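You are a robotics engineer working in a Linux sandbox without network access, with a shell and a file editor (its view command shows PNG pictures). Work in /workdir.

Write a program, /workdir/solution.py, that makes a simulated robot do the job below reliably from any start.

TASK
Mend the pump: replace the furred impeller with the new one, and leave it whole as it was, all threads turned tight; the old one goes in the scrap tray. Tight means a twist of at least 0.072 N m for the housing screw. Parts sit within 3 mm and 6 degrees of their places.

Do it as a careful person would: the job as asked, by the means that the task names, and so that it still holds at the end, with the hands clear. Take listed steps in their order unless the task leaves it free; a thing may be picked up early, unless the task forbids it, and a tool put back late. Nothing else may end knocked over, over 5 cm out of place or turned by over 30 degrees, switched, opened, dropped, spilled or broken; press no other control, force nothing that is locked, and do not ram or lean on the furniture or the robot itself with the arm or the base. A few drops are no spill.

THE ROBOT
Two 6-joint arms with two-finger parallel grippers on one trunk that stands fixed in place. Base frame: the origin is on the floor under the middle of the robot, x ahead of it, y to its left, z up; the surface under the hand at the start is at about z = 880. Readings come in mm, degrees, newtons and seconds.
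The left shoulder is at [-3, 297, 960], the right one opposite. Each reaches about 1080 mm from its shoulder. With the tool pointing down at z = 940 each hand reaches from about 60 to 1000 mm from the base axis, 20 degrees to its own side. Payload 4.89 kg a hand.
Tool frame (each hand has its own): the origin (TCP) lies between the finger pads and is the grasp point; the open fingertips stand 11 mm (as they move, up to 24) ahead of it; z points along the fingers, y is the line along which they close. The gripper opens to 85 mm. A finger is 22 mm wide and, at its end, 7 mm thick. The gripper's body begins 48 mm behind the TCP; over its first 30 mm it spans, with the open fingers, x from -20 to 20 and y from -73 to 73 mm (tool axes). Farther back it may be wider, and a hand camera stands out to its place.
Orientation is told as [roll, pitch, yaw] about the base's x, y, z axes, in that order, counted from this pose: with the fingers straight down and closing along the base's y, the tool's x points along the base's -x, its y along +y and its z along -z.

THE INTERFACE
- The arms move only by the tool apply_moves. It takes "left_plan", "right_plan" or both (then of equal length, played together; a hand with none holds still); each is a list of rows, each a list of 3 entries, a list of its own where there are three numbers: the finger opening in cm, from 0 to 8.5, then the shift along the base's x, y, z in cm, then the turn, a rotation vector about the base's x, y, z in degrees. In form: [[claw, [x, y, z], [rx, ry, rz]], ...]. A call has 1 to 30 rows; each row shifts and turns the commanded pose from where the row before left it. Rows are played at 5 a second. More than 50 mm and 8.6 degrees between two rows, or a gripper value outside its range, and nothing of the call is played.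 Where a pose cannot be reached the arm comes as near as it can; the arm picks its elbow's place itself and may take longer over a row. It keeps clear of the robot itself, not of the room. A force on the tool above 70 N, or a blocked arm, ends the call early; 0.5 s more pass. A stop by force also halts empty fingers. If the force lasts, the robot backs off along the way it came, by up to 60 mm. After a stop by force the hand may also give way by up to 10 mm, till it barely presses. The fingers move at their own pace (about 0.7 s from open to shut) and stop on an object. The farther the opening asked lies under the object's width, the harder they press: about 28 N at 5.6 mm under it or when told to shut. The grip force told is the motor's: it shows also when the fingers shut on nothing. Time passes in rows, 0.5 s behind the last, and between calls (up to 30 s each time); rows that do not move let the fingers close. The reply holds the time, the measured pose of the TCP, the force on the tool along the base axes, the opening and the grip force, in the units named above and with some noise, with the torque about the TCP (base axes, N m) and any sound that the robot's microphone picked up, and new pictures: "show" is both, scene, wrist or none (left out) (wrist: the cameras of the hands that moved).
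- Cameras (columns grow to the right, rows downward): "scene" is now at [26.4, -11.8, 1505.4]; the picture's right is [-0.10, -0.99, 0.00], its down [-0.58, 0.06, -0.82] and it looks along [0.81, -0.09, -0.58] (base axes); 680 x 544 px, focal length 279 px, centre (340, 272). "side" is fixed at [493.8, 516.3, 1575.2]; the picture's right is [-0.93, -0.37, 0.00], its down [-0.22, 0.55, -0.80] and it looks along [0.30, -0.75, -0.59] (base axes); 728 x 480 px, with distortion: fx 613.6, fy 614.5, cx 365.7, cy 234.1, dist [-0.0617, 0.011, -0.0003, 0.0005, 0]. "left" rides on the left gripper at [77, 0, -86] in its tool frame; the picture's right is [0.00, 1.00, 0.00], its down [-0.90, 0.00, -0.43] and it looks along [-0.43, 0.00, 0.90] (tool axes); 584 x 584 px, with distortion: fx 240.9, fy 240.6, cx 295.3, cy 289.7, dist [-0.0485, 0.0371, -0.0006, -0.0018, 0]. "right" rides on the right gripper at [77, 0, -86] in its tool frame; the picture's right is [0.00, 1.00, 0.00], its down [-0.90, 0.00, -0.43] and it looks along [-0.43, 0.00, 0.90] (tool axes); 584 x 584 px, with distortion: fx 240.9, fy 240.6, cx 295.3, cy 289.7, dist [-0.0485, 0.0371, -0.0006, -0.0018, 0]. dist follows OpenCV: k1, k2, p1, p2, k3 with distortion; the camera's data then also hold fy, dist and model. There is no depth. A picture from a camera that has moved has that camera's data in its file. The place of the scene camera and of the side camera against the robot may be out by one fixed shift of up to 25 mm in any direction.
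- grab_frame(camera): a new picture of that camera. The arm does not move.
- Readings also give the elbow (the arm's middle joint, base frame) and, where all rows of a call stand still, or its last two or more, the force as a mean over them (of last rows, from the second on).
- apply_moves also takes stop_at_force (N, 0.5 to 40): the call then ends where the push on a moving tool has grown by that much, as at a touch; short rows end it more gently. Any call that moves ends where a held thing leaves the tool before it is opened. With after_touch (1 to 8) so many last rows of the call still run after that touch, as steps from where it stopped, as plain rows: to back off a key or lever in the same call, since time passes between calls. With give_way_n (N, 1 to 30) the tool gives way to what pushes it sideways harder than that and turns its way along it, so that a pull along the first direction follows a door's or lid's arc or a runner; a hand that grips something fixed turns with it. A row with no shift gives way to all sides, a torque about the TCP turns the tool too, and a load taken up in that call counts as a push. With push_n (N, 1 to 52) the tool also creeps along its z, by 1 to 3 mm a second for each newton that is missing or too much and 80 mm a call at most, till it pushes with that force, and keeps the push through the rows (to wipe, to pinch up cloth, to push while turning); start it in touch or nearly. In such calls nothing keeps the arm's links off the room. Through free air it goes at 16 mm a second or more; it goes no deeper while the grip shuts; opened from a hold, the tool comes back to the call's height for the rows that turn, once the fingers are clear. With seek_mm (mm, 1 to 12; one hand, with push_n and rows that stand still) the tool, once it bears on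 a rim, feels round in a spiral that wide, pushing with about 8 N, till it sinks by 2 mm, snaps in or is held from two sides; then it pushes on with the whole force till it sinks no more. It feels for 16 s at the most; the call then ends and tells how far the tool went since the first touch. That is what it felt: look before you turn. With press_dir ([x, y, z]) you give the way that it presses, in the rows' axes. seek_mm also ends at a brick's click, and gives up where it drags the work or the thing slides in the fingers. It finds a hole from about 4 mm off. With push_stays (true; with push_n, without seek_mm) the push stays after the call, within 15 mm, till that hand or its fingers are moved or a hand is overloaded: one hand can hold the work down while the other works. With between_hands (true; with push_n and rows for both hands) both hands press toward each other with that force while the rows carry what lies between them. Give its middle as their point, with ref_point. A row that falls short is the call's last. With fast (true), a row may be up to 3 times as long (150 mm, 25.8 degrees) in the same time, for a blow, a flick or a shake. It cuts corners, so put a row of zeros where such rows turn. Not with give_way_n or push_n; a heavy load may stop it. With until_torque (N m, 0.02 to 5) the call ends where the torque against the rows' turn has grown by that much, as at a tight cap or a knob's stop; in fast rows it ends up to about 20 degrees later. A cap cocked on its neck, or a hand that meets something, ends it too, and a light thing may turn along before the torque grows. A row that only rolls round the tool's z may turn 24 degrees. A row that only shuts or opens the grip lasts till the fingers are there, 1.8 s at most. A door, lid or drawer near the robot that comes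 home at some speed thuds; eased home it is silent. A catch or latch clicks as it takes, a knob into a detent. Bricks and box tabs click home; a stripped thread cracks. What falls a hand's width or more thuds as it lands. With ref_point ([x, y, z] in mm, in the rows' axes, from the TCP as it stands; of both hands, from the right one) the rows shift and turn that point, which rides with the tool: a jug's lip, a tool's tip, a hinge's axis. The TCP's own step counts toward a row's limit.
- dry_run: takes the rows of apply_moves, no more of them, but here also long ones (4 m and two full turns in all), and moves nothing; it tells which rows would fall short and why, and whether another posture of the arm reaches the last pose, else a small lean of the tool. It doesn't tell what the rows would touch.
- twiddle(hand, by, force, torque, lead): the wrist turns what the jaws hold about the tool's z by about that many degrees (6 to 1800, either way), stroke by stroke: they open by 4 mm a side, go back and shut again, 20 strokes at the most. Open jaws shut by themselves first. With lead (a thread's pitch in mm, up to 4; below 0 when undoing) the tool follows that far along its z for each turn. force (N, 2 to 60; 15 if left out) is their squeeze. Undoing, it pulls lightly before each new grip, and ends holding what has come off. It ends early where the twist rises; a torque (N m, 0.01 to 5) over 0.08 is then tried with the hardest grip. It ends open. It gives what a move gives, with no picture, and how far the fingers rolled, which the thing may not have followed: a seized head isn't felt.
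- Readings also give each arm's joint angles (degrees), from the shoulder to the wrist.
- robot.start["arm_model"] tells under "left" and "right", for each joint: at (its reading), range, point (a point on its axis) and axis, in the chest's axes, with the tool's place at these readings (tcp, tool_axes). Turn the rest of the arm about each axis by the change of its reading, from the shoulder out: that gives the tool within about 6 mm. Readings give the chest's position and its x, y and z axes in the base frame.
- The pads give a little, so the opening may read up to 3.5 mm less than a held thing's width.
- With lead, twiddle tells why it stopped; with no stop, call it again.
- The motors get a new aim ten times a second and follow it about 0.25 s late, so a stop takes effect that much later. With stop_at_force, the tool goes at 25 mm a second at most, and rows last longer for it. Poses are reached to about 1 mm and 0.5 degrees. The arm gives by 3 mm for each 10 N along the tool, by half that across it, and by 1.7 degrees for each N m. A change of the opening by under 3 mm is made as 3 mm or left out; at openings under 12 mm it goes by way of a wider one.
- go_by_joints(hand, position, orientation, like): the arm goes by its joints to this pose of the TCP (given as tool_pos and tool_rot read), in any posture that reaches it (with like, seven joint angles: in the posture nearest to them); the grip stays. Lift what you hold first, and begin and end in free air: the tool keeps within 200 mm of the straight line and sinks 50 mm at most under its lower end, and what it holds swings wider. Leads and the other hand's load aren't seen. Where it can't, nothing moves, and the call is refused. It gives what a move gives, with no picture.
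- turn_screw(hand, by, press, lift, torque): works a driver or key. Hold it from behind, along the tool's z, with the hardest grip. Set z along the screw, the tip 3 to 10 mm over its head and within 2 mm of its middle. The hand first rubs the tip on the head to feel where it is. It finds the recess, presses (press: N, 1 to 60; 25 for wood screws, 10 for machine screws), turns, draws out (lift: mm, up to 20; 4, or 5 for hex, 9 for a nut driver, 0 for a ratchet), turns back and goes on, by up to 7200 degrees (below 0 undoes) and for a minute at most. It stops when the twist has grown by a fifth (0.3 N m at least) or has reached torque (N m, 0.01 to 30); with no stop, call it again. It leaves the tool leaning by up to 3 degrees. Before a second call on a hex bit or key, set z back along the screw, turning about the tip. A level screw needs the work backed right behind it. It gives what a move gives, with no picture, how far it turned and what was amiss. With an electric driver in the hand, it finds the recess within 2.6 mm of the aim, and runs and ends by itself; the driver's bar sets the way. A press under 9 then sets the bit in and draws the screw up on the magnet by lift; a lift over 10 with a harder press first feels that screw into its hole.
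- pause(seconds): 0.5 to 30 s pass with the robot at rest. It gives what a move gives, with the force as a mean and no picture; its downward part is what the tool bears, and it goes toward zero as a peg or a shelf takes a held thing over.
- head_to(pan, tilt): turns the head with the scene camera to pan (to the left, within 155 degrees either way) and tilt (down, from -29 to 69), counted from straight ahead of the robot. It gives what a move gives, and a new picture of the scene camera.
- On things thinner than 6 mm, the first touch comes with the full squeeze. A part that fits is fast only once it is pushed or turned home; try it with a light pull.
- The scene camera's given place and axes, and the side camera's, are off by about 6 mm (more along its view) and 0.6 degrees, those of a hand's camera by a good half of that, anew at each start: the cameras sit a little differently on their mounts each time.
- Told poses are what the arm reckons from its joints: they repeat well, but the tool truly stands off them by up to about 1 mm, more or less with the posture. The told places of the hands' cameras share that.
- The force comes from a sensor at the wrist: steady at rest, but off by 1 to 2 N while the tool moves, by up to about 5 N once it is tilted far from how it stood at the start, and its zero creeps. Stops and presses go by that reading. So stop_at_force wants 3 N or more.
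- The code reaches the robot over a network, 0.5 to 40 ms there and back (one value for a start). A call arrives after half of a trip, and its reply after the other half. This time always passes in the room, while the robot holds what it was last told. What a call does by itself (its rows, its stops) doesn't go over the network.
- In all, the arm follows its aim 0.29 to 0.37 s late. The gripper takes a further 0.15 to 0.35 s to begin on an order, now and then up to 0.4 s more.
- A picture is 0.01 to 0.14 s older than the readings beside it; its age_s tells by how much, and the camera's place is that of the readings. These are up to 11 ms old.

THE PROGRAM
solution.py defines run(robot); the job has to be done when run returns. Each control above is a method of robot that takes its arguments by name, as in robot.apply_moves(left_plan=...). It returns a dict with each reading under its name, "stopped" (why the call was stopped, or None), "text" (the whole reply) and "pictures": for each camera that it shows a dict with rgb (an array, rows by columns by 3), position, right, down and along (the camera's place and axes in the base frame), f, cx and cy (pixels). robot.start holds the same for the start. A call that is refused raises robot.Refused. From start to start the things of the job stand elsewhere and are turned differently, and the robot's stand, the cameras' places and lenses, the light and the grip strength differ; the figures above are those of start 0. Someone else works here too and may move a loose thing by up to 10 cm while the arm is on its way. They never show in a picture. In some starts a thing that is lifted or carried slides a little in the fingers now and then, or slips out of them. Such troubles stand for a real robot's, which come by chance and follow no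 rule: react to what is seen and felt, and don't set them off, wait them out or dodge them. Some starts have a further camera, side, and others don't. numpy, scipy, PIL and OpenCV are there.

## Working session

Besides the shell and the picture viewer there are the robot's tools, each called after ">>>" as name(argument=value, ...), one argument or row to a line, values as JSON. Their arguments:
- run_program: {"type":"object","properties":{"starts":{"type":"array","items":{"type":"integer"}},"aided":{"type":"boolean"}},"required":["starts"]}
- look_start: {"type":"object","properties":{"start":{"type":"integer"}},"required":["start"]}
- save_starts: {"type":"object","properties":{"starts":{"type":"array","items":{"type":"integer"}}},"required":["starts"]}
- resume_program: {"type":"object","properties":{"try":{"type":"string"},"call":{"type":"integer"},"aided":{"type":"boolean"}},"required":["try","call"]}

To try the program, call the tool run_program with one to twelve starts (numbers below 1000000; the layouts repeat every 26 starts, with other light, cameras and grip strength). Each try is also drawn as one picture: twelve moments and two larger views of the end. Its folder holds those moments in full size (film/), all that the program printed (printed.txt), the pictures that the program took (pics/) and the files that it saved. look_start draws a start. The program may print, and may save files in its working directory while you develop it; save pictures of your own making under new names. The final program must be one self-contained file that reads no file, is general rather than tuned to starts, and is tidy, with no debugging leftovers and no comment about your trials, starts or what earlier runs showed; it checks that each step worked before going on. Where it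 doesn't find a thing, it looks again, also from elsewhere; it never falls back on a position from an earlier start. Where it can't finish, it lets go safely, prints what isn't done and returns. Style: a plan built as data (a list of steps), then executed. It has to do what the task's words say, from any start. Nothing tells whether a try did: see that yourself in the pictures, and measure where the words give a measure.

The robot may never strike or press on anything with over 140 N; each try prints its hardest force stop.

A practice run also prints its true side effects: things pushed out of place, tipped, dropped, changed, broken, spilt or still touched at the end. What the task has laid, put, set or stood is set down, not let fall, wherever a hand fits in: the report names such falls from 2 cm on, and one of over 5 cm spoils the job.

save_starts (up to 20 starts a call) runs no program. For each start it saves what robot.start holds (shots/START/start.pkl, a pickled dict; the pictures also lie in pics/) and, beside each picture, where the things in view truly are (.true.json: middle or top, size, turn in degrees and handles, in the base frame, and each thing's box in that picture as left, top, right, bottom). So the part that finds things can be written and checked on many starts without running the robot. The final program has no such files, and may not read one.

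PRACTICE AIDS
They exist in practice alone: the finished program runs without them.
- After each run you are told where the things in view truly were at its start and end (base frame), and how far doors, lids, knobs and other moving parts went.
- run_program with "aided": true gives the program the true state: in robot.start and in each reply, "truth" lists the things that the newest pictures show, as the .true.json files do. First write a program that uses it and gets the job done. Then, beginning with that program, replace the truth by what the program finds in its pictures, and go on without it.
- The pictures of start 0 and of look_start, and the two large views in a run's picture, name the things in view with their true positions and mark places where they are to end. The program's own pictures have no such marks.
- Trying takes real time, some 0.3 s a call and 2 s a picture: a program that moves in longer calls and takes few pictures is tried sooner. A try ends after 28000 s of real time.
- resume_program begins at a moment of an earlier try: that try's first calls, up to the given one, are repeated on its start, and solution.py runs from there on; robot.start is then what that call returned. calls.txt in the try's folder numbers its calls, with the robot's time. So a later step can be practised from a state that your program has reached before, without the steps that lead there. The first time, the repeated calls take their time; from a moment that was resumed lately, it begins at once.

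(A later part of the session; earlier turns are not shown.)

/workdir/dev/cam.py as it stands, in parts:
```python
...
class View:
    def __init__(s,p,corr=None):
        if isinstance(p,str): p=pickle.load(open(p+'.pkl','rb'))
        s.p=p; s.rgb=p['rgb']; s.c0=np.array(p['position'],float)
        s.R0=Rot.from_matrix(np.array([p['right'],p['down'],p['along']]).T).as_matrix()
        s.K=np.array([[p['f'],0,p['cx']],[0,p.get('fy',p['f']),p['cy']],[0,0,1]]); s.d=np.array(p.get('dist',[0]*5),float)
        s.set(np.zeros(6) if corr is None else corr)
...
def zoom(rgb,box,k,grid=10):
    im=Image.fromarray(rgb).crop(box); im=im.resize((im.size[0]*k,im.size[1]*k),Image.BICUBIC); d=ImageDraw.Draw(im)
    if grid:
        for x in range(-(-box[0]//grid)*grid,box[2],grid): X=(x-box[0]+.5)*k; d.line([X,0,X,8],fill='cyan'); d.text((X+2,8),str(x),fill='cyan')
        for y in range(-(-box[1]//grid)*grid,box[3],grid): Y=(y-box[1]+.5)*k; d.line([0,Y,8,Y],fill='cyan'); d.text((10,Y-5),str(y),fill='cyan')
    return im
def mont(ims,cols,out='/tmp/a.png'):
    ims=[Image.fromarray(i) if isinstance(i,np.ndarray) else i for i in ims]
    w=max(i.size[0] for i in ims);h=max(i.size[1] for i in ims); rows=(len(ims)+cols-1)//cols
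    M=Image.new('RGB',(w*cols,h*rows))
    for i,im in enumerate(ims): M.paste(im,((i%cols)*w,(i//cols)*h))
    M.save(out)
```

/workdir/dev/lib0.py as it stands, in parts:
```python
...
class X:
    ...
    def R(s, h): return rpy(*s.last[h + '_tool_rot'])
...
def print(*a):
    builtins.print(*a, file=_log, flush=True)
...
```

View /tmp/a.png

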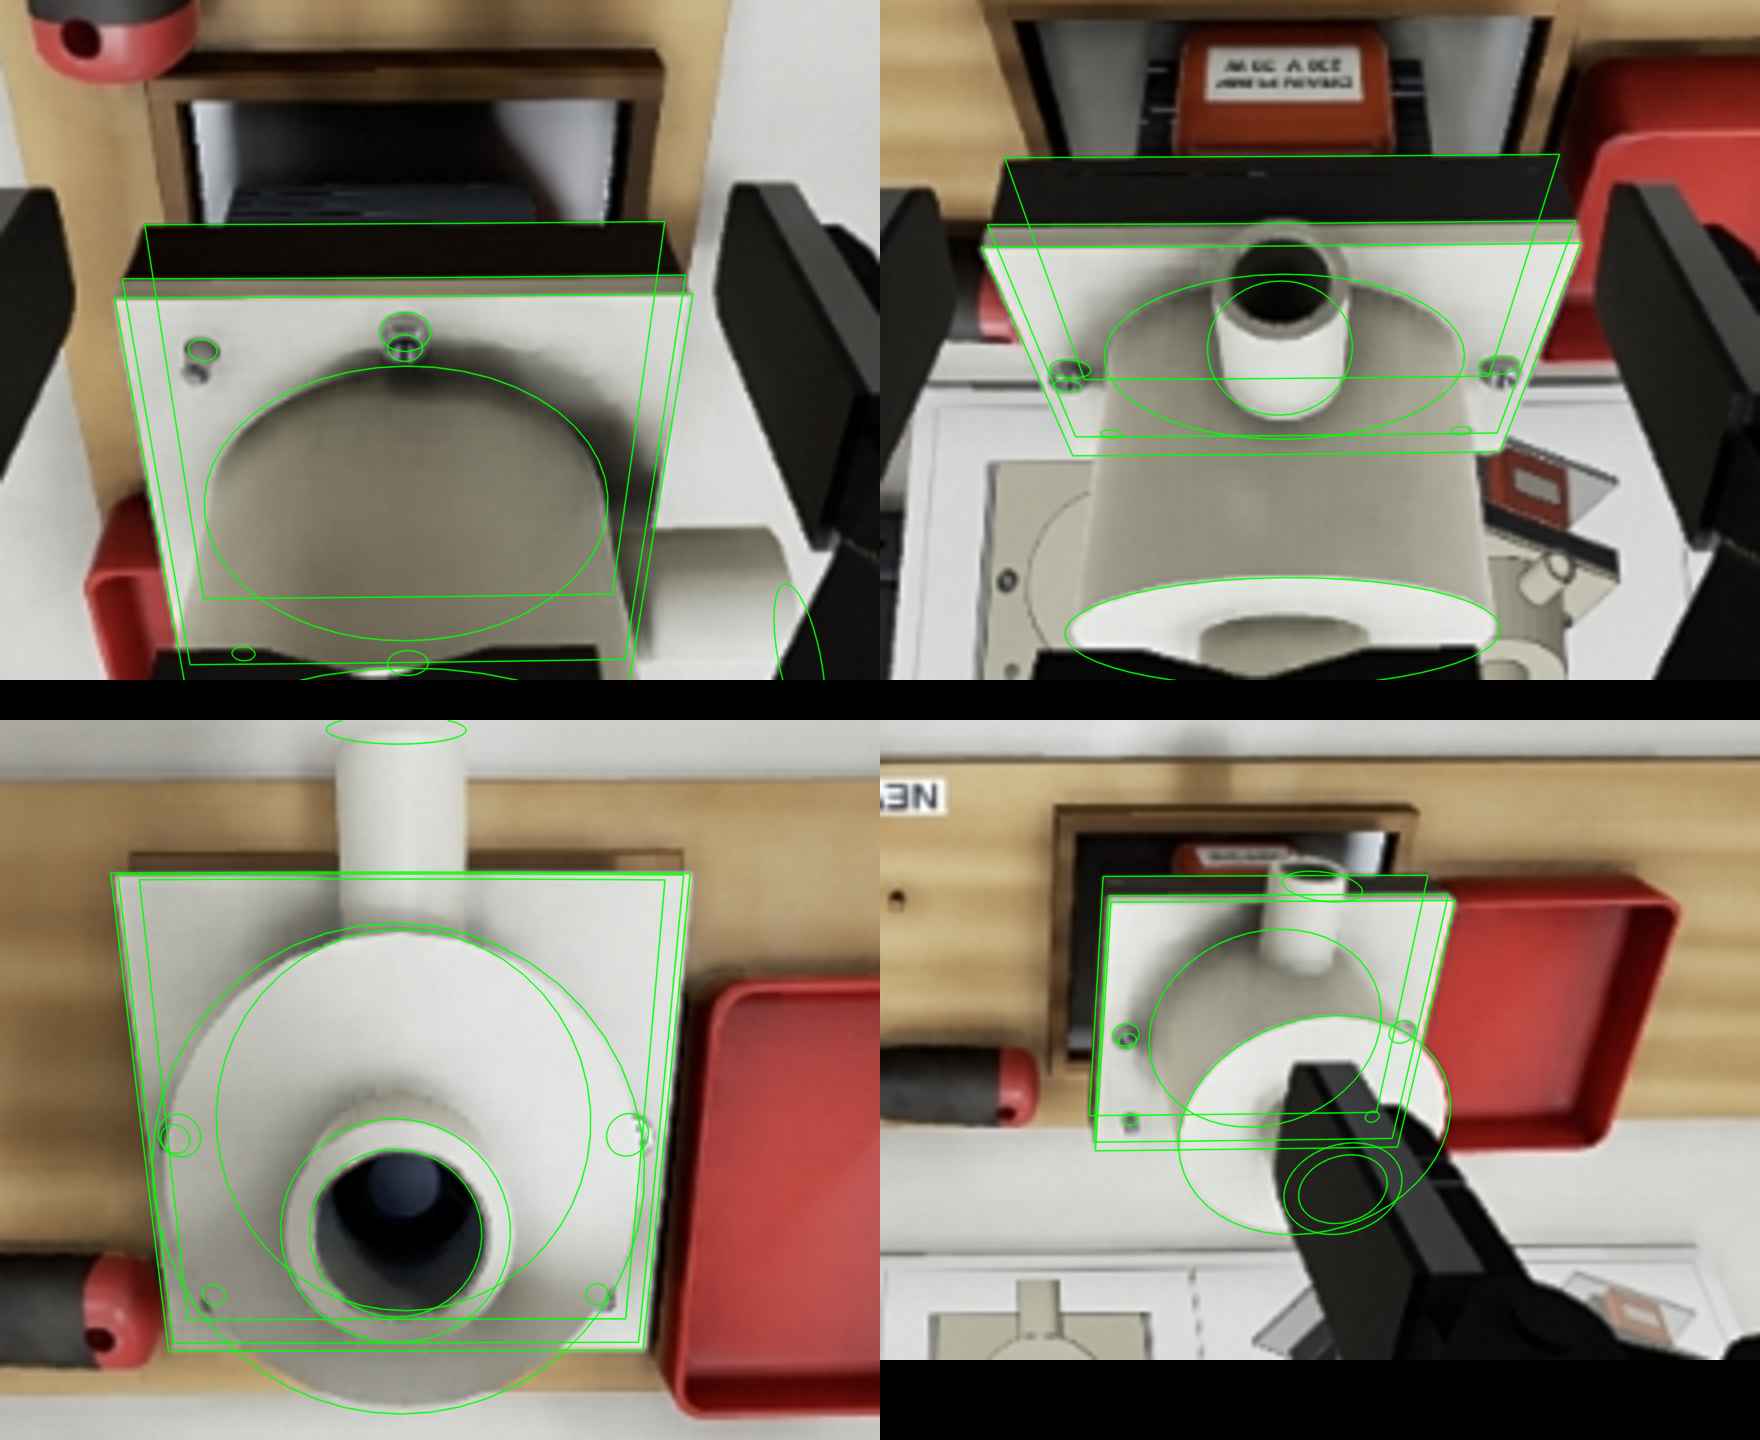

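```bash
mkdir -p /workdir/src; cd /workdir/src; cat > 10_geom.py <<'E'
import math

import cv2
import numpy as np
from scipy.spatial.transform import Rotation

# ---------------------------------------------------------------------------
# Geometry (mm and degrees throughout)
# ---------------------------------------------------------------------------

X, Y, Z = np.eye(3)
DOWN = np.diag([-1.0, 1.0, -1.0])  # the tool's axes at orientation [0, 0, 0]


class Trouble(Exception):
    """A step did not work out."""


def vec(*values):
    return np.array(values, float)


def unit(v):
    return v / np.linalg.norm(v, axis=-1, keepdims=True)


def norm(v):
    return float(np.linalg.norm(v))


def turn(rotvec):
    return cv2.Rodrigues(np.radians(np.asarray(rotvec, float)))[0]


def rotvec(matrix):
    return Rotation.from_matrix(matrix).as_rotvec(degrees=True)


def swing(a, b):
    """The shortest turn that takes direction a to direction b."""
    axis = np.cross(unit(a), unit(b))
    if norm(axis) < 1e-9:
        return np.eye(3)
    return turn(unit(axis) * angle_between(a, b))


def angle_between(a, b):
    return math.degrees(math.atan2(norm(np.cross(a, b)), a @ b))


def heading(v):
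    return math.degrees(math.atan2(v[1], v[0]))


def wrap(angle, period=360.0):
    return (angle + period / 2) % period - period / 2


class Pose:
    """A rigid transform: pose @ pose composes, pose(points) maps points."""

    def __init__(self, p=(0, 0, 0), R=None):
        self.p = np.array(p, float)
        self.R = np.eye(3) if R is None else R

    def __matmul__(self, other):
        return Pose(self(other.p), self.R @ other.R)

    def __call__(self, points):
        return np.asarray(points, float) @ self.R.T + self.p

    def inverse(self):
        return Pose(-self.R.T @ self.p, self.R.T)

    def shifted(self, by):
        return Pose(self.p + by, self.R)

    def turned(self, matrix, about):
        return Pose(about + matrix @ (self.p - about), matrix @ self.R)

    def nudged(self, six):
        """Shifted and turned in its own axes."""
        return self @ Pose(six[:3], turn(six[3:]))

    @property
    def yaw(self):
        return heading(self.R[:, 0])

    @property
    def tilt(self):
        return angle_between(self.R[:, 2], Z)


def upright(p, yaw=0.0):
    return Pose(p, turn(Z * yaw))


E
cat > 20_vision.py <<'E'
# ---------------------------------------------------------------------------
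# Pictures, and fitting the edges of known shapes to them
# ---------------------------------------------------------------------------


class View:
    """One picture with its lens and the pose of its camera."""

    def __init__(self, picture, mount=np.zeros(6)):
        self.rgb = picture["rgb"]
        self.smooth = cv2.GaussianBlur(self.rgb.astype(np.float32), (0, 0), 0.6)
        axes = np.array([picture["right"], picture["down"], picture["along"]], float).T
        self.told = Pose(picture["position"], Rotation.from_matrix(axes).as_matrix())
        self.pose = self.told.nudged(mount)
        self.focal = vec(picture["f"], picture.get("fy", picture["f"]))
        self.centre = vec(picture["cx"], picture["cy"]) - PIXEL_OFFSET
        self.dist = np.array(picture.get("dist", np.zeros(5)), float)

    def lens(self, q):
        """Pixels of points in the camera's frame; far outside for those out of sight."""
        xy = np.clip(q[..., :2] / np.maximum(q[..., 2:], 1.0), -1.6, 1.6)
        x, y = xy[..., 0], xy[..., 1]
        k1, k2, p1, p2, k3 = self.dist
        r = x * x + y * y
        k = 1 + r * (k1 + r * (k2 + r * k3))
        bent = np.stack([x * k + 2 * p1 * x * y + p2 * (r + 2 * x * x),
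                         y * k + p1 * (r + 2 * y * y) + 2 * p2 * x * y], -1)
        return np.where(q[..., 2:] > 1.0, bent * self.focal + self.centre, -1000.0)

    def pixels(self, points):
        return self.lens(self.pose.inverse()(points))

    def ray(self, pixel):
        matrix = np.array([[self.focal[0], 0, self.centre[0]], [0, self.focal[1], self.centre[1]], [0, 0, 1]])
        x, y = cv2.undistortPointsIter(np.array(pixel, float).reshape(1, 1, 2), matrix, self.dist,
                                       None, None, (3, 30, 1e-9)).ravel()
        return unit(self.pose.R @ vec(x, y, 1))

    def inside(self, pixels, margin=2.0):
        limit = vec(*self.rgb.shape[1::-1]) - 1 - margin
        return np.all((pixels > margin) & (pixels < limit), axis=-1)

    def colours(self, pixels):
        """Colours at a two-dimensional array of pixels."""
        return cv2.remap(self.smooth, pixels.astype(np.float32), None, cv2.INTER_CUBIC,
                         borderMode=cv2.BORDER_REPLICATE)

    def flat(self, xs, ys, z):
        """The level plane at height z as a picture (rows along x), and where it is in sight."""
        pixels = self.pixels(np.stack(np.broadcast_arrays(xs[:, None], ys[None, :], z), -1))
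        return self.colours(pixels), self.inside(pixels)


# An edge sample is a row of 12: point, tangent, outward direction, and the mix
# of colours in which the inner side is the brighter one (zeros: unknown).
ANY = vec(0, 0, 0)
LIGHT = vec(0.2, 0.3, 0.5)
WARM = vec(0.5, 0.2, -1.2)
RED = vec(0.8, -0.9, 0.0)


def edge(points, tangents, outward, mix):
    return np.hstack(np.broadcast_arrays(points, tangents, outward, mix))


def line(a, b, outward, mix=ANY, gap=3.0):
    a, b = np.array(a, float), np.array(b, float)
    count = max(2, int(norm(b - a) / gap))
    share = (np.arange(count)[:, None] + 0.5) / count
    return edge(a + share * (b - a), unit(b - a), np.array(outward, float), mix)


def circle(centre, radius, mix=ANY, count=48, axes=(X, Y)):
    angles = np.linspace(0, 2 * np.pi, count, endpoint=False)[:, None]
    out = np.cos(angles) * axes[0] + np.sin(angles) * axes[1]
    along = np.cos(angles) * axes[1] - np.sin(angles) * axes[0]
    return edge(np.array(centre, float) + radius * out, along, out, mix)


def rectangle(half_x, half_y, z, mix=ANY, gap=3.0, corner=2.0):
    a, b = half_x - corner, half_y - corner
    return np.vstack([line((s * half_x, -b, z), (s * half_x, b, z), s * X, mix, gap) for s in (-1, 1)]
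                     + [line((-a, s * half_y, z), (a, s * half_y, z), s * Y, mix, gap) for s in (-1, 1)])


def flanks(eye, profile, mix=ANY, gap=3.0):
    """Both outlines of a body round the z axis; profile lists (z, radius)."""
    toward = unit(eye * vec(1, 1, 0))
    across = np.cross(Z, toward)
    rows = []
    for (z0, r0), (z1, r1) in zip(profile, profile[1:]):
        slope = (r1 - r0) / (z1 - z0)
        facing = (r0 + slope * (eye[2] - z0)) / norm(eye[:2])
        if abs(facing) < 0.95:
            for side in (-1, 1):
                out = facing * toward + side * math.sqrt(1 - facing ** 2) * across
                rows.append(line(out * r0 + z0 * Z, out * r1 + z1 * Z, out, mix, gap))
    return np.vstack(rows) if rows else np.zeros((0, 12))


def faces_eye(samples, eye):
    return np.sum((eye - samples[:, :3]) * samples[:, 6:9], axis=1) > 0


def unhidden(samples, eye, radius, top, centre=(0, 0)):
    """The samples that an upright cylinder does not hide from the eye."""
    points = samples[:, :3]
    way = eye - points
    start = points[:, :2] - centre
    leaves = np.clip((top - points[:, 2]) / np.maximum(way[:, 2], 1e-3), 0, 1)
    share = np.clip(-np.sum(start * way[:, :2], 1) / np.maximum(np.sum(way[:, :2] ** 2, 1), 1e-6), 0, leaves)
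    nearest = np.linalg.norm(start + share[:, None] * way[:, :2], axis=1)
    return samples[(nearest > radius) | (points[:, 2] >= top)]


def in_picture(view, seen, samples):
    """Pixels and outward normals of edge samples; seen maps them to the camera's frame."""
    pixels = view.lens(seen(samples[:, :3]))
    along = view.lens(seen(samples[:, :3] + 0.5 * samples[:, 3:6])) - pixels
    out = view.lens(seen(samples[:, :3] + 0.5 * samples[:, 6:9])) - pixels
    normals = along[:, ::-1] * vec(1, -1) / np.maximum(np.linalg.norm(along, axis=1, keepdims=True), 1e-9)
    return pixels, normals * np.sign(np.sum(normals * out, axis=1, keepdims=True))


def contrast(step, mix):
    """How well colour steps (inner minus outer; samples, places, 3) suit their edges."""
    return np.where(mix.any(axis=1)[:, None], np.einsum("nkc,nc->nk", step, mix),
                    np.sqrt(np.mean(step ** 2, axis=-1)))


def find_edges(view, seen, samples, reach, floor=5.0):
    """For each sample the best edge within reach pixels: (its pixel, normal, found or not)."""
    pixels, normals = in_picture(view, seen, samples)
    offsets = np.arange(-reach - 1, reach + 1.01, 0.5)
    strip = pixels[:, None] + offsets[None, :, None] * normals[:, None]
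    sideways = (normals[:, ::-1] * vec(0.8, -0.8))[:, None]
    profile = (view.colours(strip - sideways) + view.colours(strip) + view.colours(strip + sideways)) / 3
    score = contrast(profile[:, :-2] - profile[:, 2:], samples[:, 9:])
    before, here, after = score[:, :-2], score[:, 1:-1], score[:, 2:]
    offsets = offsets[2:-2]
    peaks = np.where((here >= before) & (here > after) & (here > floor),
                     np.sqrt(np.abs(here)) * np.exp(-0.5 * (offsets / reach) ** 2), 0)
    best = (np.arange(len(samples)), peaks.argmax(axis=1))
    bend = np.minimum(before[best] - 2 * here[best] + after[best], -1e-6)
    shift = offsets[best[1]] + np.clip(0.25 * (before[best] - after[best]) / bend, -0.5, 0.5)
    found = (peaks[best] > 0) & view.inside(pixels, reach + 2)
    return pixels + shift[:, None] * normals, normals, found


def fit(terms, spread, reaches=(5, 4, 3, 2, 1.5)):
    """Fit unknowns that start at zero and are expected within their spread.

    A term is (view, shape, seen): shape(eye) gives the edge samples of a thing in its own
    frame, and seen(unknowns) its pose in the camera's frame. Gives the unknowns and, for
    each term, the share of its samples that lie on an edge."""
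    spread = np.array(spread, float)
    free = np.flatnonzero(spread > 0)
    x = np.zeros(len(spread))
    for reach in reaches:
        matches = []
        for view, shape, seen in terms:
            samples = shape(seen(x).inverse().p)
            goal, normals, found = find_edges(view, seen(x), samples, reach)
            matches.append((view, seen, samples[found, :3], goal[found], normals[found], len(samples)))

        def misses(x):
            return [np.sum((view.lens(seen(x)(points)) - goal) * normals, axis=1)
                    for view, seen, points, goal, normals, _ in matches]

        for _ in range(4):
            miss = np.concatenate(misses(x))
            slopes = np.array([(np.concatenate(misses(x + 0.01 * step)) - miss) / 0.01
                               for step in np.eye(len(x))[free]])
            weights = 1 / (1 + (miss / (0.25 * reach)) ** 2) ** 2
            x[free] -= np.linalg.solve((slopes * weights) @ slopes.T + np.diag(spread[free] ** -2),
                                       (slopes * weights) @ miss + x[free] / spread[free] ** 2)
    return x, [np.sum(np.abs(miss) < 0.8) / match[-1] for miss, match in zip(misses(x), matches)]


LEVEL = vec(10, 10, 0, 0, 0, 10)  # spread of a thing that stands at a known height
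LOOSE = vec(10, 10, 10, 10, 10, 10)


def fit_pose(views, shape, guess, spread=LEVEL, reaches=(5, 4, 3, 2, 1.5)):
    """The pose of one thing near a guess, and the share of its edges that were found."""
    terms = [(view, shape, lambda x, start=view.pose.inverse() @ guess: start.nudged(x)) for view in views]
    x, shares = fit(terms, spread, reaches)
    return guess.nudged(x), float(np.mean(shares))


E
cat > 30_shapes.py <<'E'
# ---------------------------------------------------------------------------
# The things of the job. Each frame lies in the middle of the thing's underside
# (the board's: on its top, under the pump), with x away from the pump's outlet.
# ---------------------------------------------------------------------------

PIXEL_OFFSET = 0.5
BOARD_MIDDLE, BOARD_HALF, BOARD_THICK = vec(10, 0, 0), (85.0, 280.0), 10.0
PLATE_TOP = 66.0  # the motor's face, over the board
FLANGE_HALF, FLANGE_THICK = (50.0, 56.0), 5.0
BOWL_RADIUS, BOWL_TOP = 39.7, 59.5
INLET_RADIUS, INLET_BORE, INLET_TOP = 16.0, 12.0, 84.0


def board_shape(eye):
    outline = rectangle(*BOARD_HALF, 0.0, WARM, gap=6.0)
    outline[:, :3] += BOARD_MIDDLE
    outline[faces_eye(outline, eye), 2] = -BOARD_THICK
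    return unhidden(outline, eye, 70, PLATE_TOP + BOWL_TOP)


def housing_shape(eye):
    flange = rectangle(*FLANGE_HALF, FLANGE_THICK, LIGHT)
    flange = flange[(flange[:, 0] > -49) | (np.abs(flange[:, 1]) > 18)]
    samples = np.vstack([flange, circle(BOWL_TOP * Z, BOWL_RADIUS, count=72),
                         flanks(eye, [(FLANGE_THICK + 3, BOWL_RADIUS), (BOWL_TOP - 2, BOWL_RADIUS)], gap=5.0)])
    samples = unhidden(unhidden(samples, eye, BOWL_RADIUS - 0.3, BOWL_TOP), eye, INLET_RADIUS + 1, INLET_TOP)
    return np.vstack([samples, circle(INLET_TOP * Z, INLET_BORE, -LIGHT)])


E
cd ../dev; cat > core.py <<'E'
import glob, pickle, os
from PIL import Image, ImageDraw
for _f in sorted(glob.glob('/workdir/src/*.py')): exec(compile(open(_f).read(), _f, 'exec'))
from cam import zoom, mont
def load(p): return pickle.load(open(p if p.endswith('.pkl') else p+'.pkl','rb'))
def overlay(view, items, k=3, box=None, reach=1.5):
    """items: (shape, pose)"""
    allp=[]; data=[]
    for shape,pose in items:
        seen=view.pose.inverse()@pose; s=shape(seen.inverse().p)
        px,n=in_picture(view,seen,s); g,_,f=find_edges(view,seen,s,reach); data.append((px,g,f)); allp.append(px[view.inside(px)])
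    if box is None:
        a=np.vstack(allp); lo=np.maximum(a.min(0)-12,0).astype(int); hi=np.minimum(a.max(0)+12,view.rgb.shape[1::-1]).astype(int); box=(*lo,*hi)
    if k>20: k=max(1,int(k/max(box[2]-box[0],box[3]-box[1])))
    im=np.array(zoom(view.rgb,box,k,0))
    for px,g,f in data:
        for a,b,c in zip(px,g,f):
            q=np.int32((a-box[:2]+.5)*k*16)
            cv2.circle(im,tuple(q),20,(0,255,0) if c and norm(a-b)<.8 else (255,0,255),-1,cv2.LINE_AA,4)
    return im
E
cat > t1.py <<'E'
from core import *
import core, time
for off in (0.0,0.5):
  core.PIXEL_OFFSET=off
  for ids in ((0,1,2,3,4,5,6,7,8),(0,6,7,8),(0,6,7)):
    V=[View(load(f'../runs/003_start0/a{i}')) for i in ids]
    B=upright((795,-120,890)); H=upright((795,-120,956))
    terms=[]
    for v,i in zip(V,ids):
        terms.append((v,board_shape,lambda x,v=v:v.told.nudged(x[:6]).inverse()@B.nudged(x[6:12])))
        if i in (0,6,7,8): terms.append((v,housing_shape,lambda x,v=v:v.told.nudged(x[:6]).inverse()@B.nudged(x[6:12])@Pose((0,0,66)).nudged(x[12:])))
    t=time.time()
    x,sh=fit(terms,[4,4,4,.4,.4,.4,10,10,10,.1,.1,5,2,2,0,0,0,1],(9,7,5,4,3,2,1.5,1.5))
    print(off,x.round(2),np.round(sh,2),time.time()-t)
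V=[View(load(f'../runs/003_start0/a{i}'),x[:6]) for i in (0,6,7,8)]
b=B.nudged(x[6:12])
mont([overlay(v,[(board_shape,b),(housing_shape,b@Pose((0,0,66)).nudged(x[12:]))],3,(60,60,560,450)) for v in V[:2]],1)
E
python3 t1.py
```

```text
0.0 [ 2.34  3.07 -8.03 -0.18  0.51  0.08 -0.18  0.31  3.36  0.1   0.1   0.38
  0.08  0.26  0.    0.    0.    0.06] [0.89 0.46 0.35 0.34 0.18 0.35 0.34 0.84 0.68 0.58 0.37 0.46 0.37] 0.6200628280639648
0.0 [ 2.53  3.41 -9.26 -0.22  0.43 -0.04 -0.21 -0.09  4.57 -0.    0.05  0.47
  0.1   0.37  0.    0.    0.    0.05] [0.89 0.45 0.84 0.68 0.59 0.37 0.53 0.32] 0.40172624588012695
0.0 [ 2.52 -0.61 -0.95 -0.2   0.46 -0.12 -0.44  0.03 -4.8  -0.    0.02  0.55
  0.23  0.2   0.    0.    0.    0.02] [0.89 0.49 0.84 0.69 0.59 0.37] 0.3060414791107178
0.5 [ 2.1   2.99 -7.96 -0.1   0.46  0.08 -0.13  0.34  3.38  0.09  0.1   0.36
  0.02  0.22  0.    0.    0.    0.09] [0.9  0.47 0.36 0.34 0.18 0.35 0.33 0.84 0.68 0.59 0.37 0.44 0.36] 0.6179695129394531
0.5 [ 2.18  3.37 -9.28 -0.14  0.4  -0.05 -0.17 -0.03  4.71 -0.02  0.05  0.48
  0.07  0.23  0.    0.    0.    0.07] [0.89 0.47 0.83 0.68 0.6  0.37 0.5  0.33] 0.4064466953277588
0.5 [ 2.16 -0.66 -1.11 -0.14  0.42 -0.13 -0.36 -0.02 -4.46 -0.03  0.02  0.55
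  0.14  0.09  0.    0.    0.    0.06] [0.89 0.47 0.84 0.68 0.6  0.37] 0.3081834316253662
```

View /tmp/a.png

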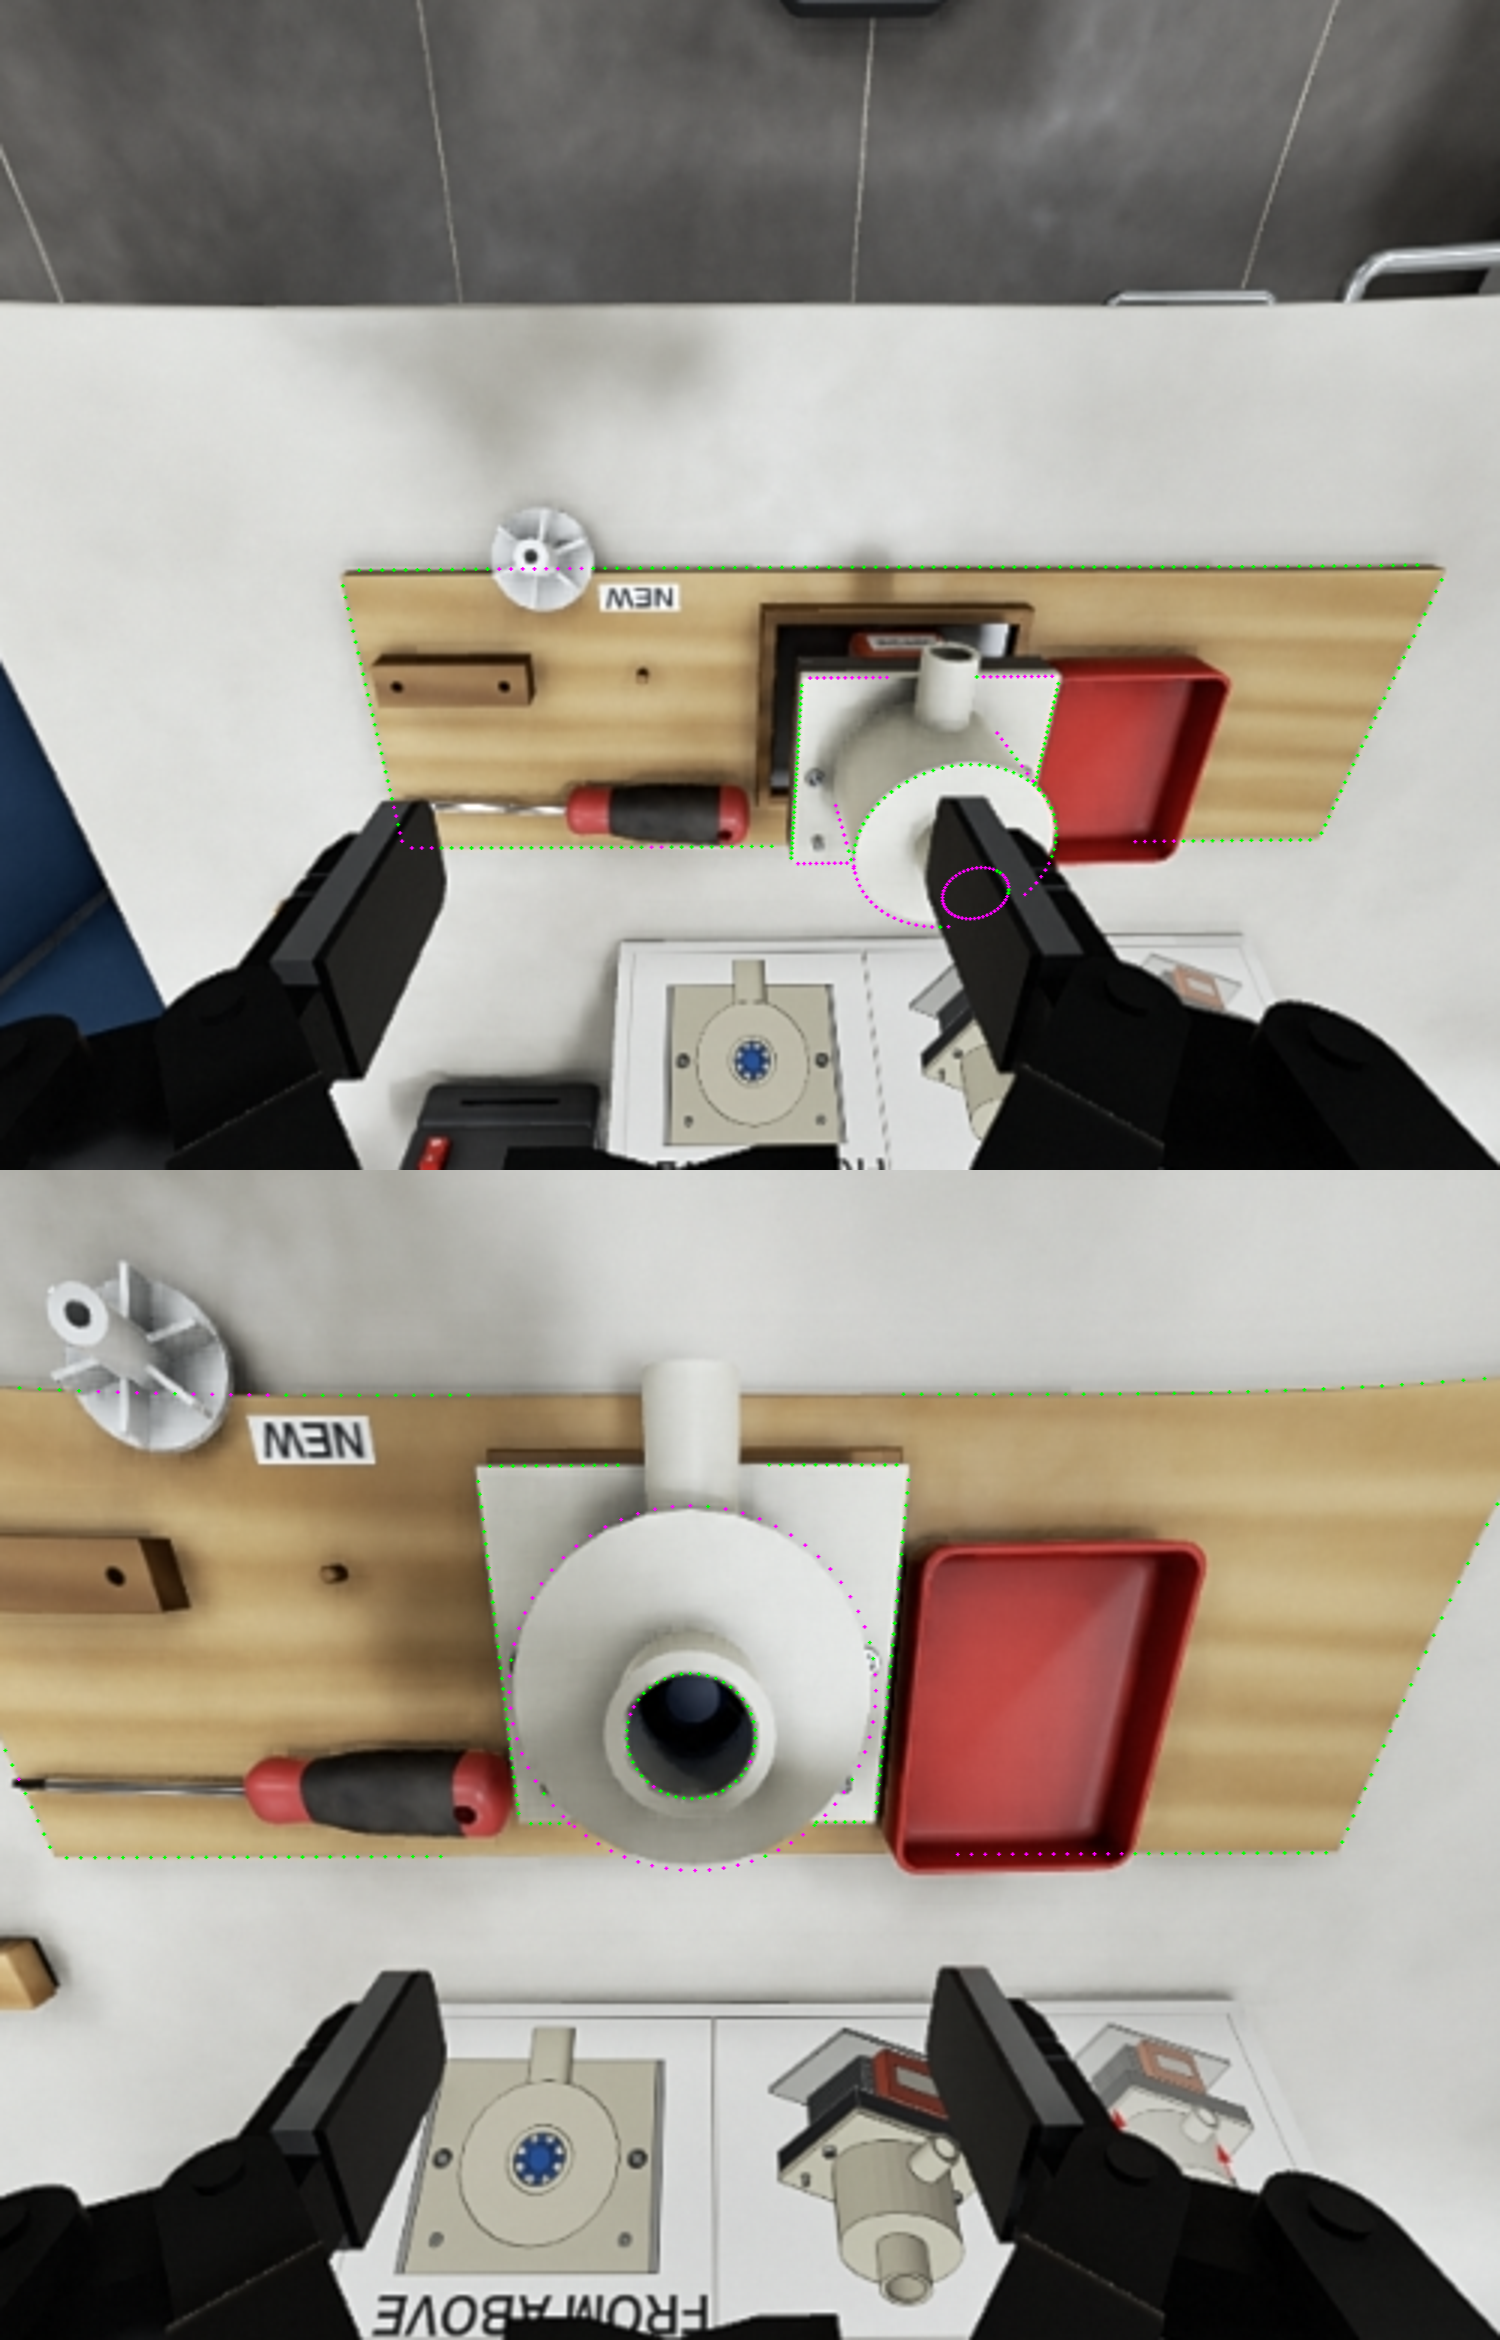

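```bash
cd /workdir/dev; cat > t2.py <<'E'
from core import *
ims=[]
def tool(d,h): return Pose(d[h+'_tool_pos'],Rotation.from_euler('xyz',d[h+'_tool_rot'],degrees=True).as_matrix()@DOWN)
for s in range(26):
    d=load(f'../shots/{s}/start')
    for h in ('left','right'):
        v=View(d['pictures'][h]); m=tool(d,h).inverse()@v.told
        if s<9: print(s,h,m.p.round(1),m.R[:,2].round(3),v.rgb.shape,v.focal,v.centre,v.dist,d[h+'_opening'])
        if s in (1,4,8) and h=='right': ims.append(zoom(v.rgb,(110,310,340,480),4))
mont(ims,2)
E
python3 t2.py
```

```text
0 left [ 77.7   0.8 -85.7] [-0.43  -0.001  0.903] (584, 584, 3) [240.9 240.6] [294.8 289.2] [-0.0485  0.0371 -0.0006 -0.0018  0.    ] 85.1
0 right [ 77.1  -0.2 -85.7] [-0.432  0.     0.902] (584, 584, 3) [240.9 240.6] [294.8 289.2] [-0.0485  0.0371 -0.0006 -0.0018  0.    ] 85.1
1 left [ 78.1   0.6 -85.5] [-0.429 -0.001  0.903] (584, 584, 3) [240.9 240.6] [294.8 289.2] [-0.0485  0.0371 -0.0006 -0.0018  0.    ] 85.2
1 right [ 77.1  -0.2 -85.4] [-0.43  -0.     0.903] (584, 584, 3) [240.9 240.6] [294.8 289.2] [-0.0485  0.0371 -0.0006 -0.0018  0.    ] 85.2
2 left [ 78.6  -0.6 -85.4] [-0.43   0.     0.903] (584, 584, 3) [240.9 240.6] [294.8 289.2] [-0.0485  0.0371 -0.0006 -0.0018  0.    ] 85.2
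2 right [ 76.6   0.  -85.2] [-0.431  0.001  0.903] (584, 584, 3) [240.9 240.6] [294.8 289.2] [-0.0485  0.0371 -0.0006 -0.0018  0.    ] 85.2
3 left [ 77.3  -1.  -85.6] [-0.43  -0.001  0.903] (584, 584, 3) [240.9 240.6] [294.8 289.2] [-0.0485  0.0371 -0.0006 -0.0018  0.    ] 85.1
3 right [ 76.7  -0.3 -85.3] [-0.431 -0.001  0.903] (584, 584, 3) [240.9 240.6] [294.8 289.2] [-0.0485  0.0371 -0.0006 -0.0018  0.    ] 85.1
4 left [ 75.8   0.3 -85.3] [-0.43   0.001  0.903] (584, 584, 3) [240.9 240.6] [294.8 289.2] [-0.0485  0.0371 -0.0006 -0.0018  0.    ] 85.0
4 right [ 76.6  -0.  -85.4] [-0.43   0.001  0.903] (584, 584, 3) [240.9 240.6] [294.8 289.2] [-0.0485  0.0371 -0.0006 -0.0018  0.    ] 85.0
5 left [ 77.6   0.6 -85.5] [-0.43   0.     0.903] (584, 584, 3) [240.9 240.6] [294.8 289.2] [-0.0485  0.0371 -0.0006 -0.0018  0.    ] 85.3
5 right [ 76.9  -0.1 -85.5] [-0.43   0.     0.903] (584, 584, 3) [240.9 240.6] [294.8 289.2] [-0.0485  0.0371 -0.0006 -0.0018  0.    ] 85.3
6 left [ 77.4   0.8 -85.9] [-0.43   0.     0.903] (584, 584, 3) [240.9 240.6] [294.8 289.2] [-0.0485  0.0371 -0.0006 -0.0018  0.    ] 85.0
6 right [ 77.   -0.2 -85.3] [-0.43  -0.     0.903] (584, 584, 3) [240.9 240.6] [294.8 289.2] [-0.0485  0.0371 -0.0006 -0.0018  0.    ] 85.0
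7 left [ 76.2  -1.3 -85.2] [-0.432  0.001  0.902] (584, 584, 3) [240.9 240.6] [294.8 289.2] [-0.0485  0.0371 -0.0006 -0.0018  0.    ] 85.1
7 right [ 76.9   0.3 -85.5] [-0.432  0.001  0.902] (584, 584, 3) [240.9 240.6] [294.8 289.2] [-0.0485  0.0371 -0.0006 -0.0018  0.    ] 85.1
8 left [ 77.1  -1.  -85.4] [-0.43   0.     0.903] (584, 584, 3) [240.9 240.6] [294.8 289.2] [-0.0485  0.0371 -0.0006 -0.0018  0.    ] 85.1
8 right [ 76.8  -0.1 -85.3] [-0.43   0.     0.903] (584, 584, 3) [240.9 240.6] [294.8 289.2] [-0.0485  0.0371 -0.0006 -0.0018  0.    ] 85.1
```

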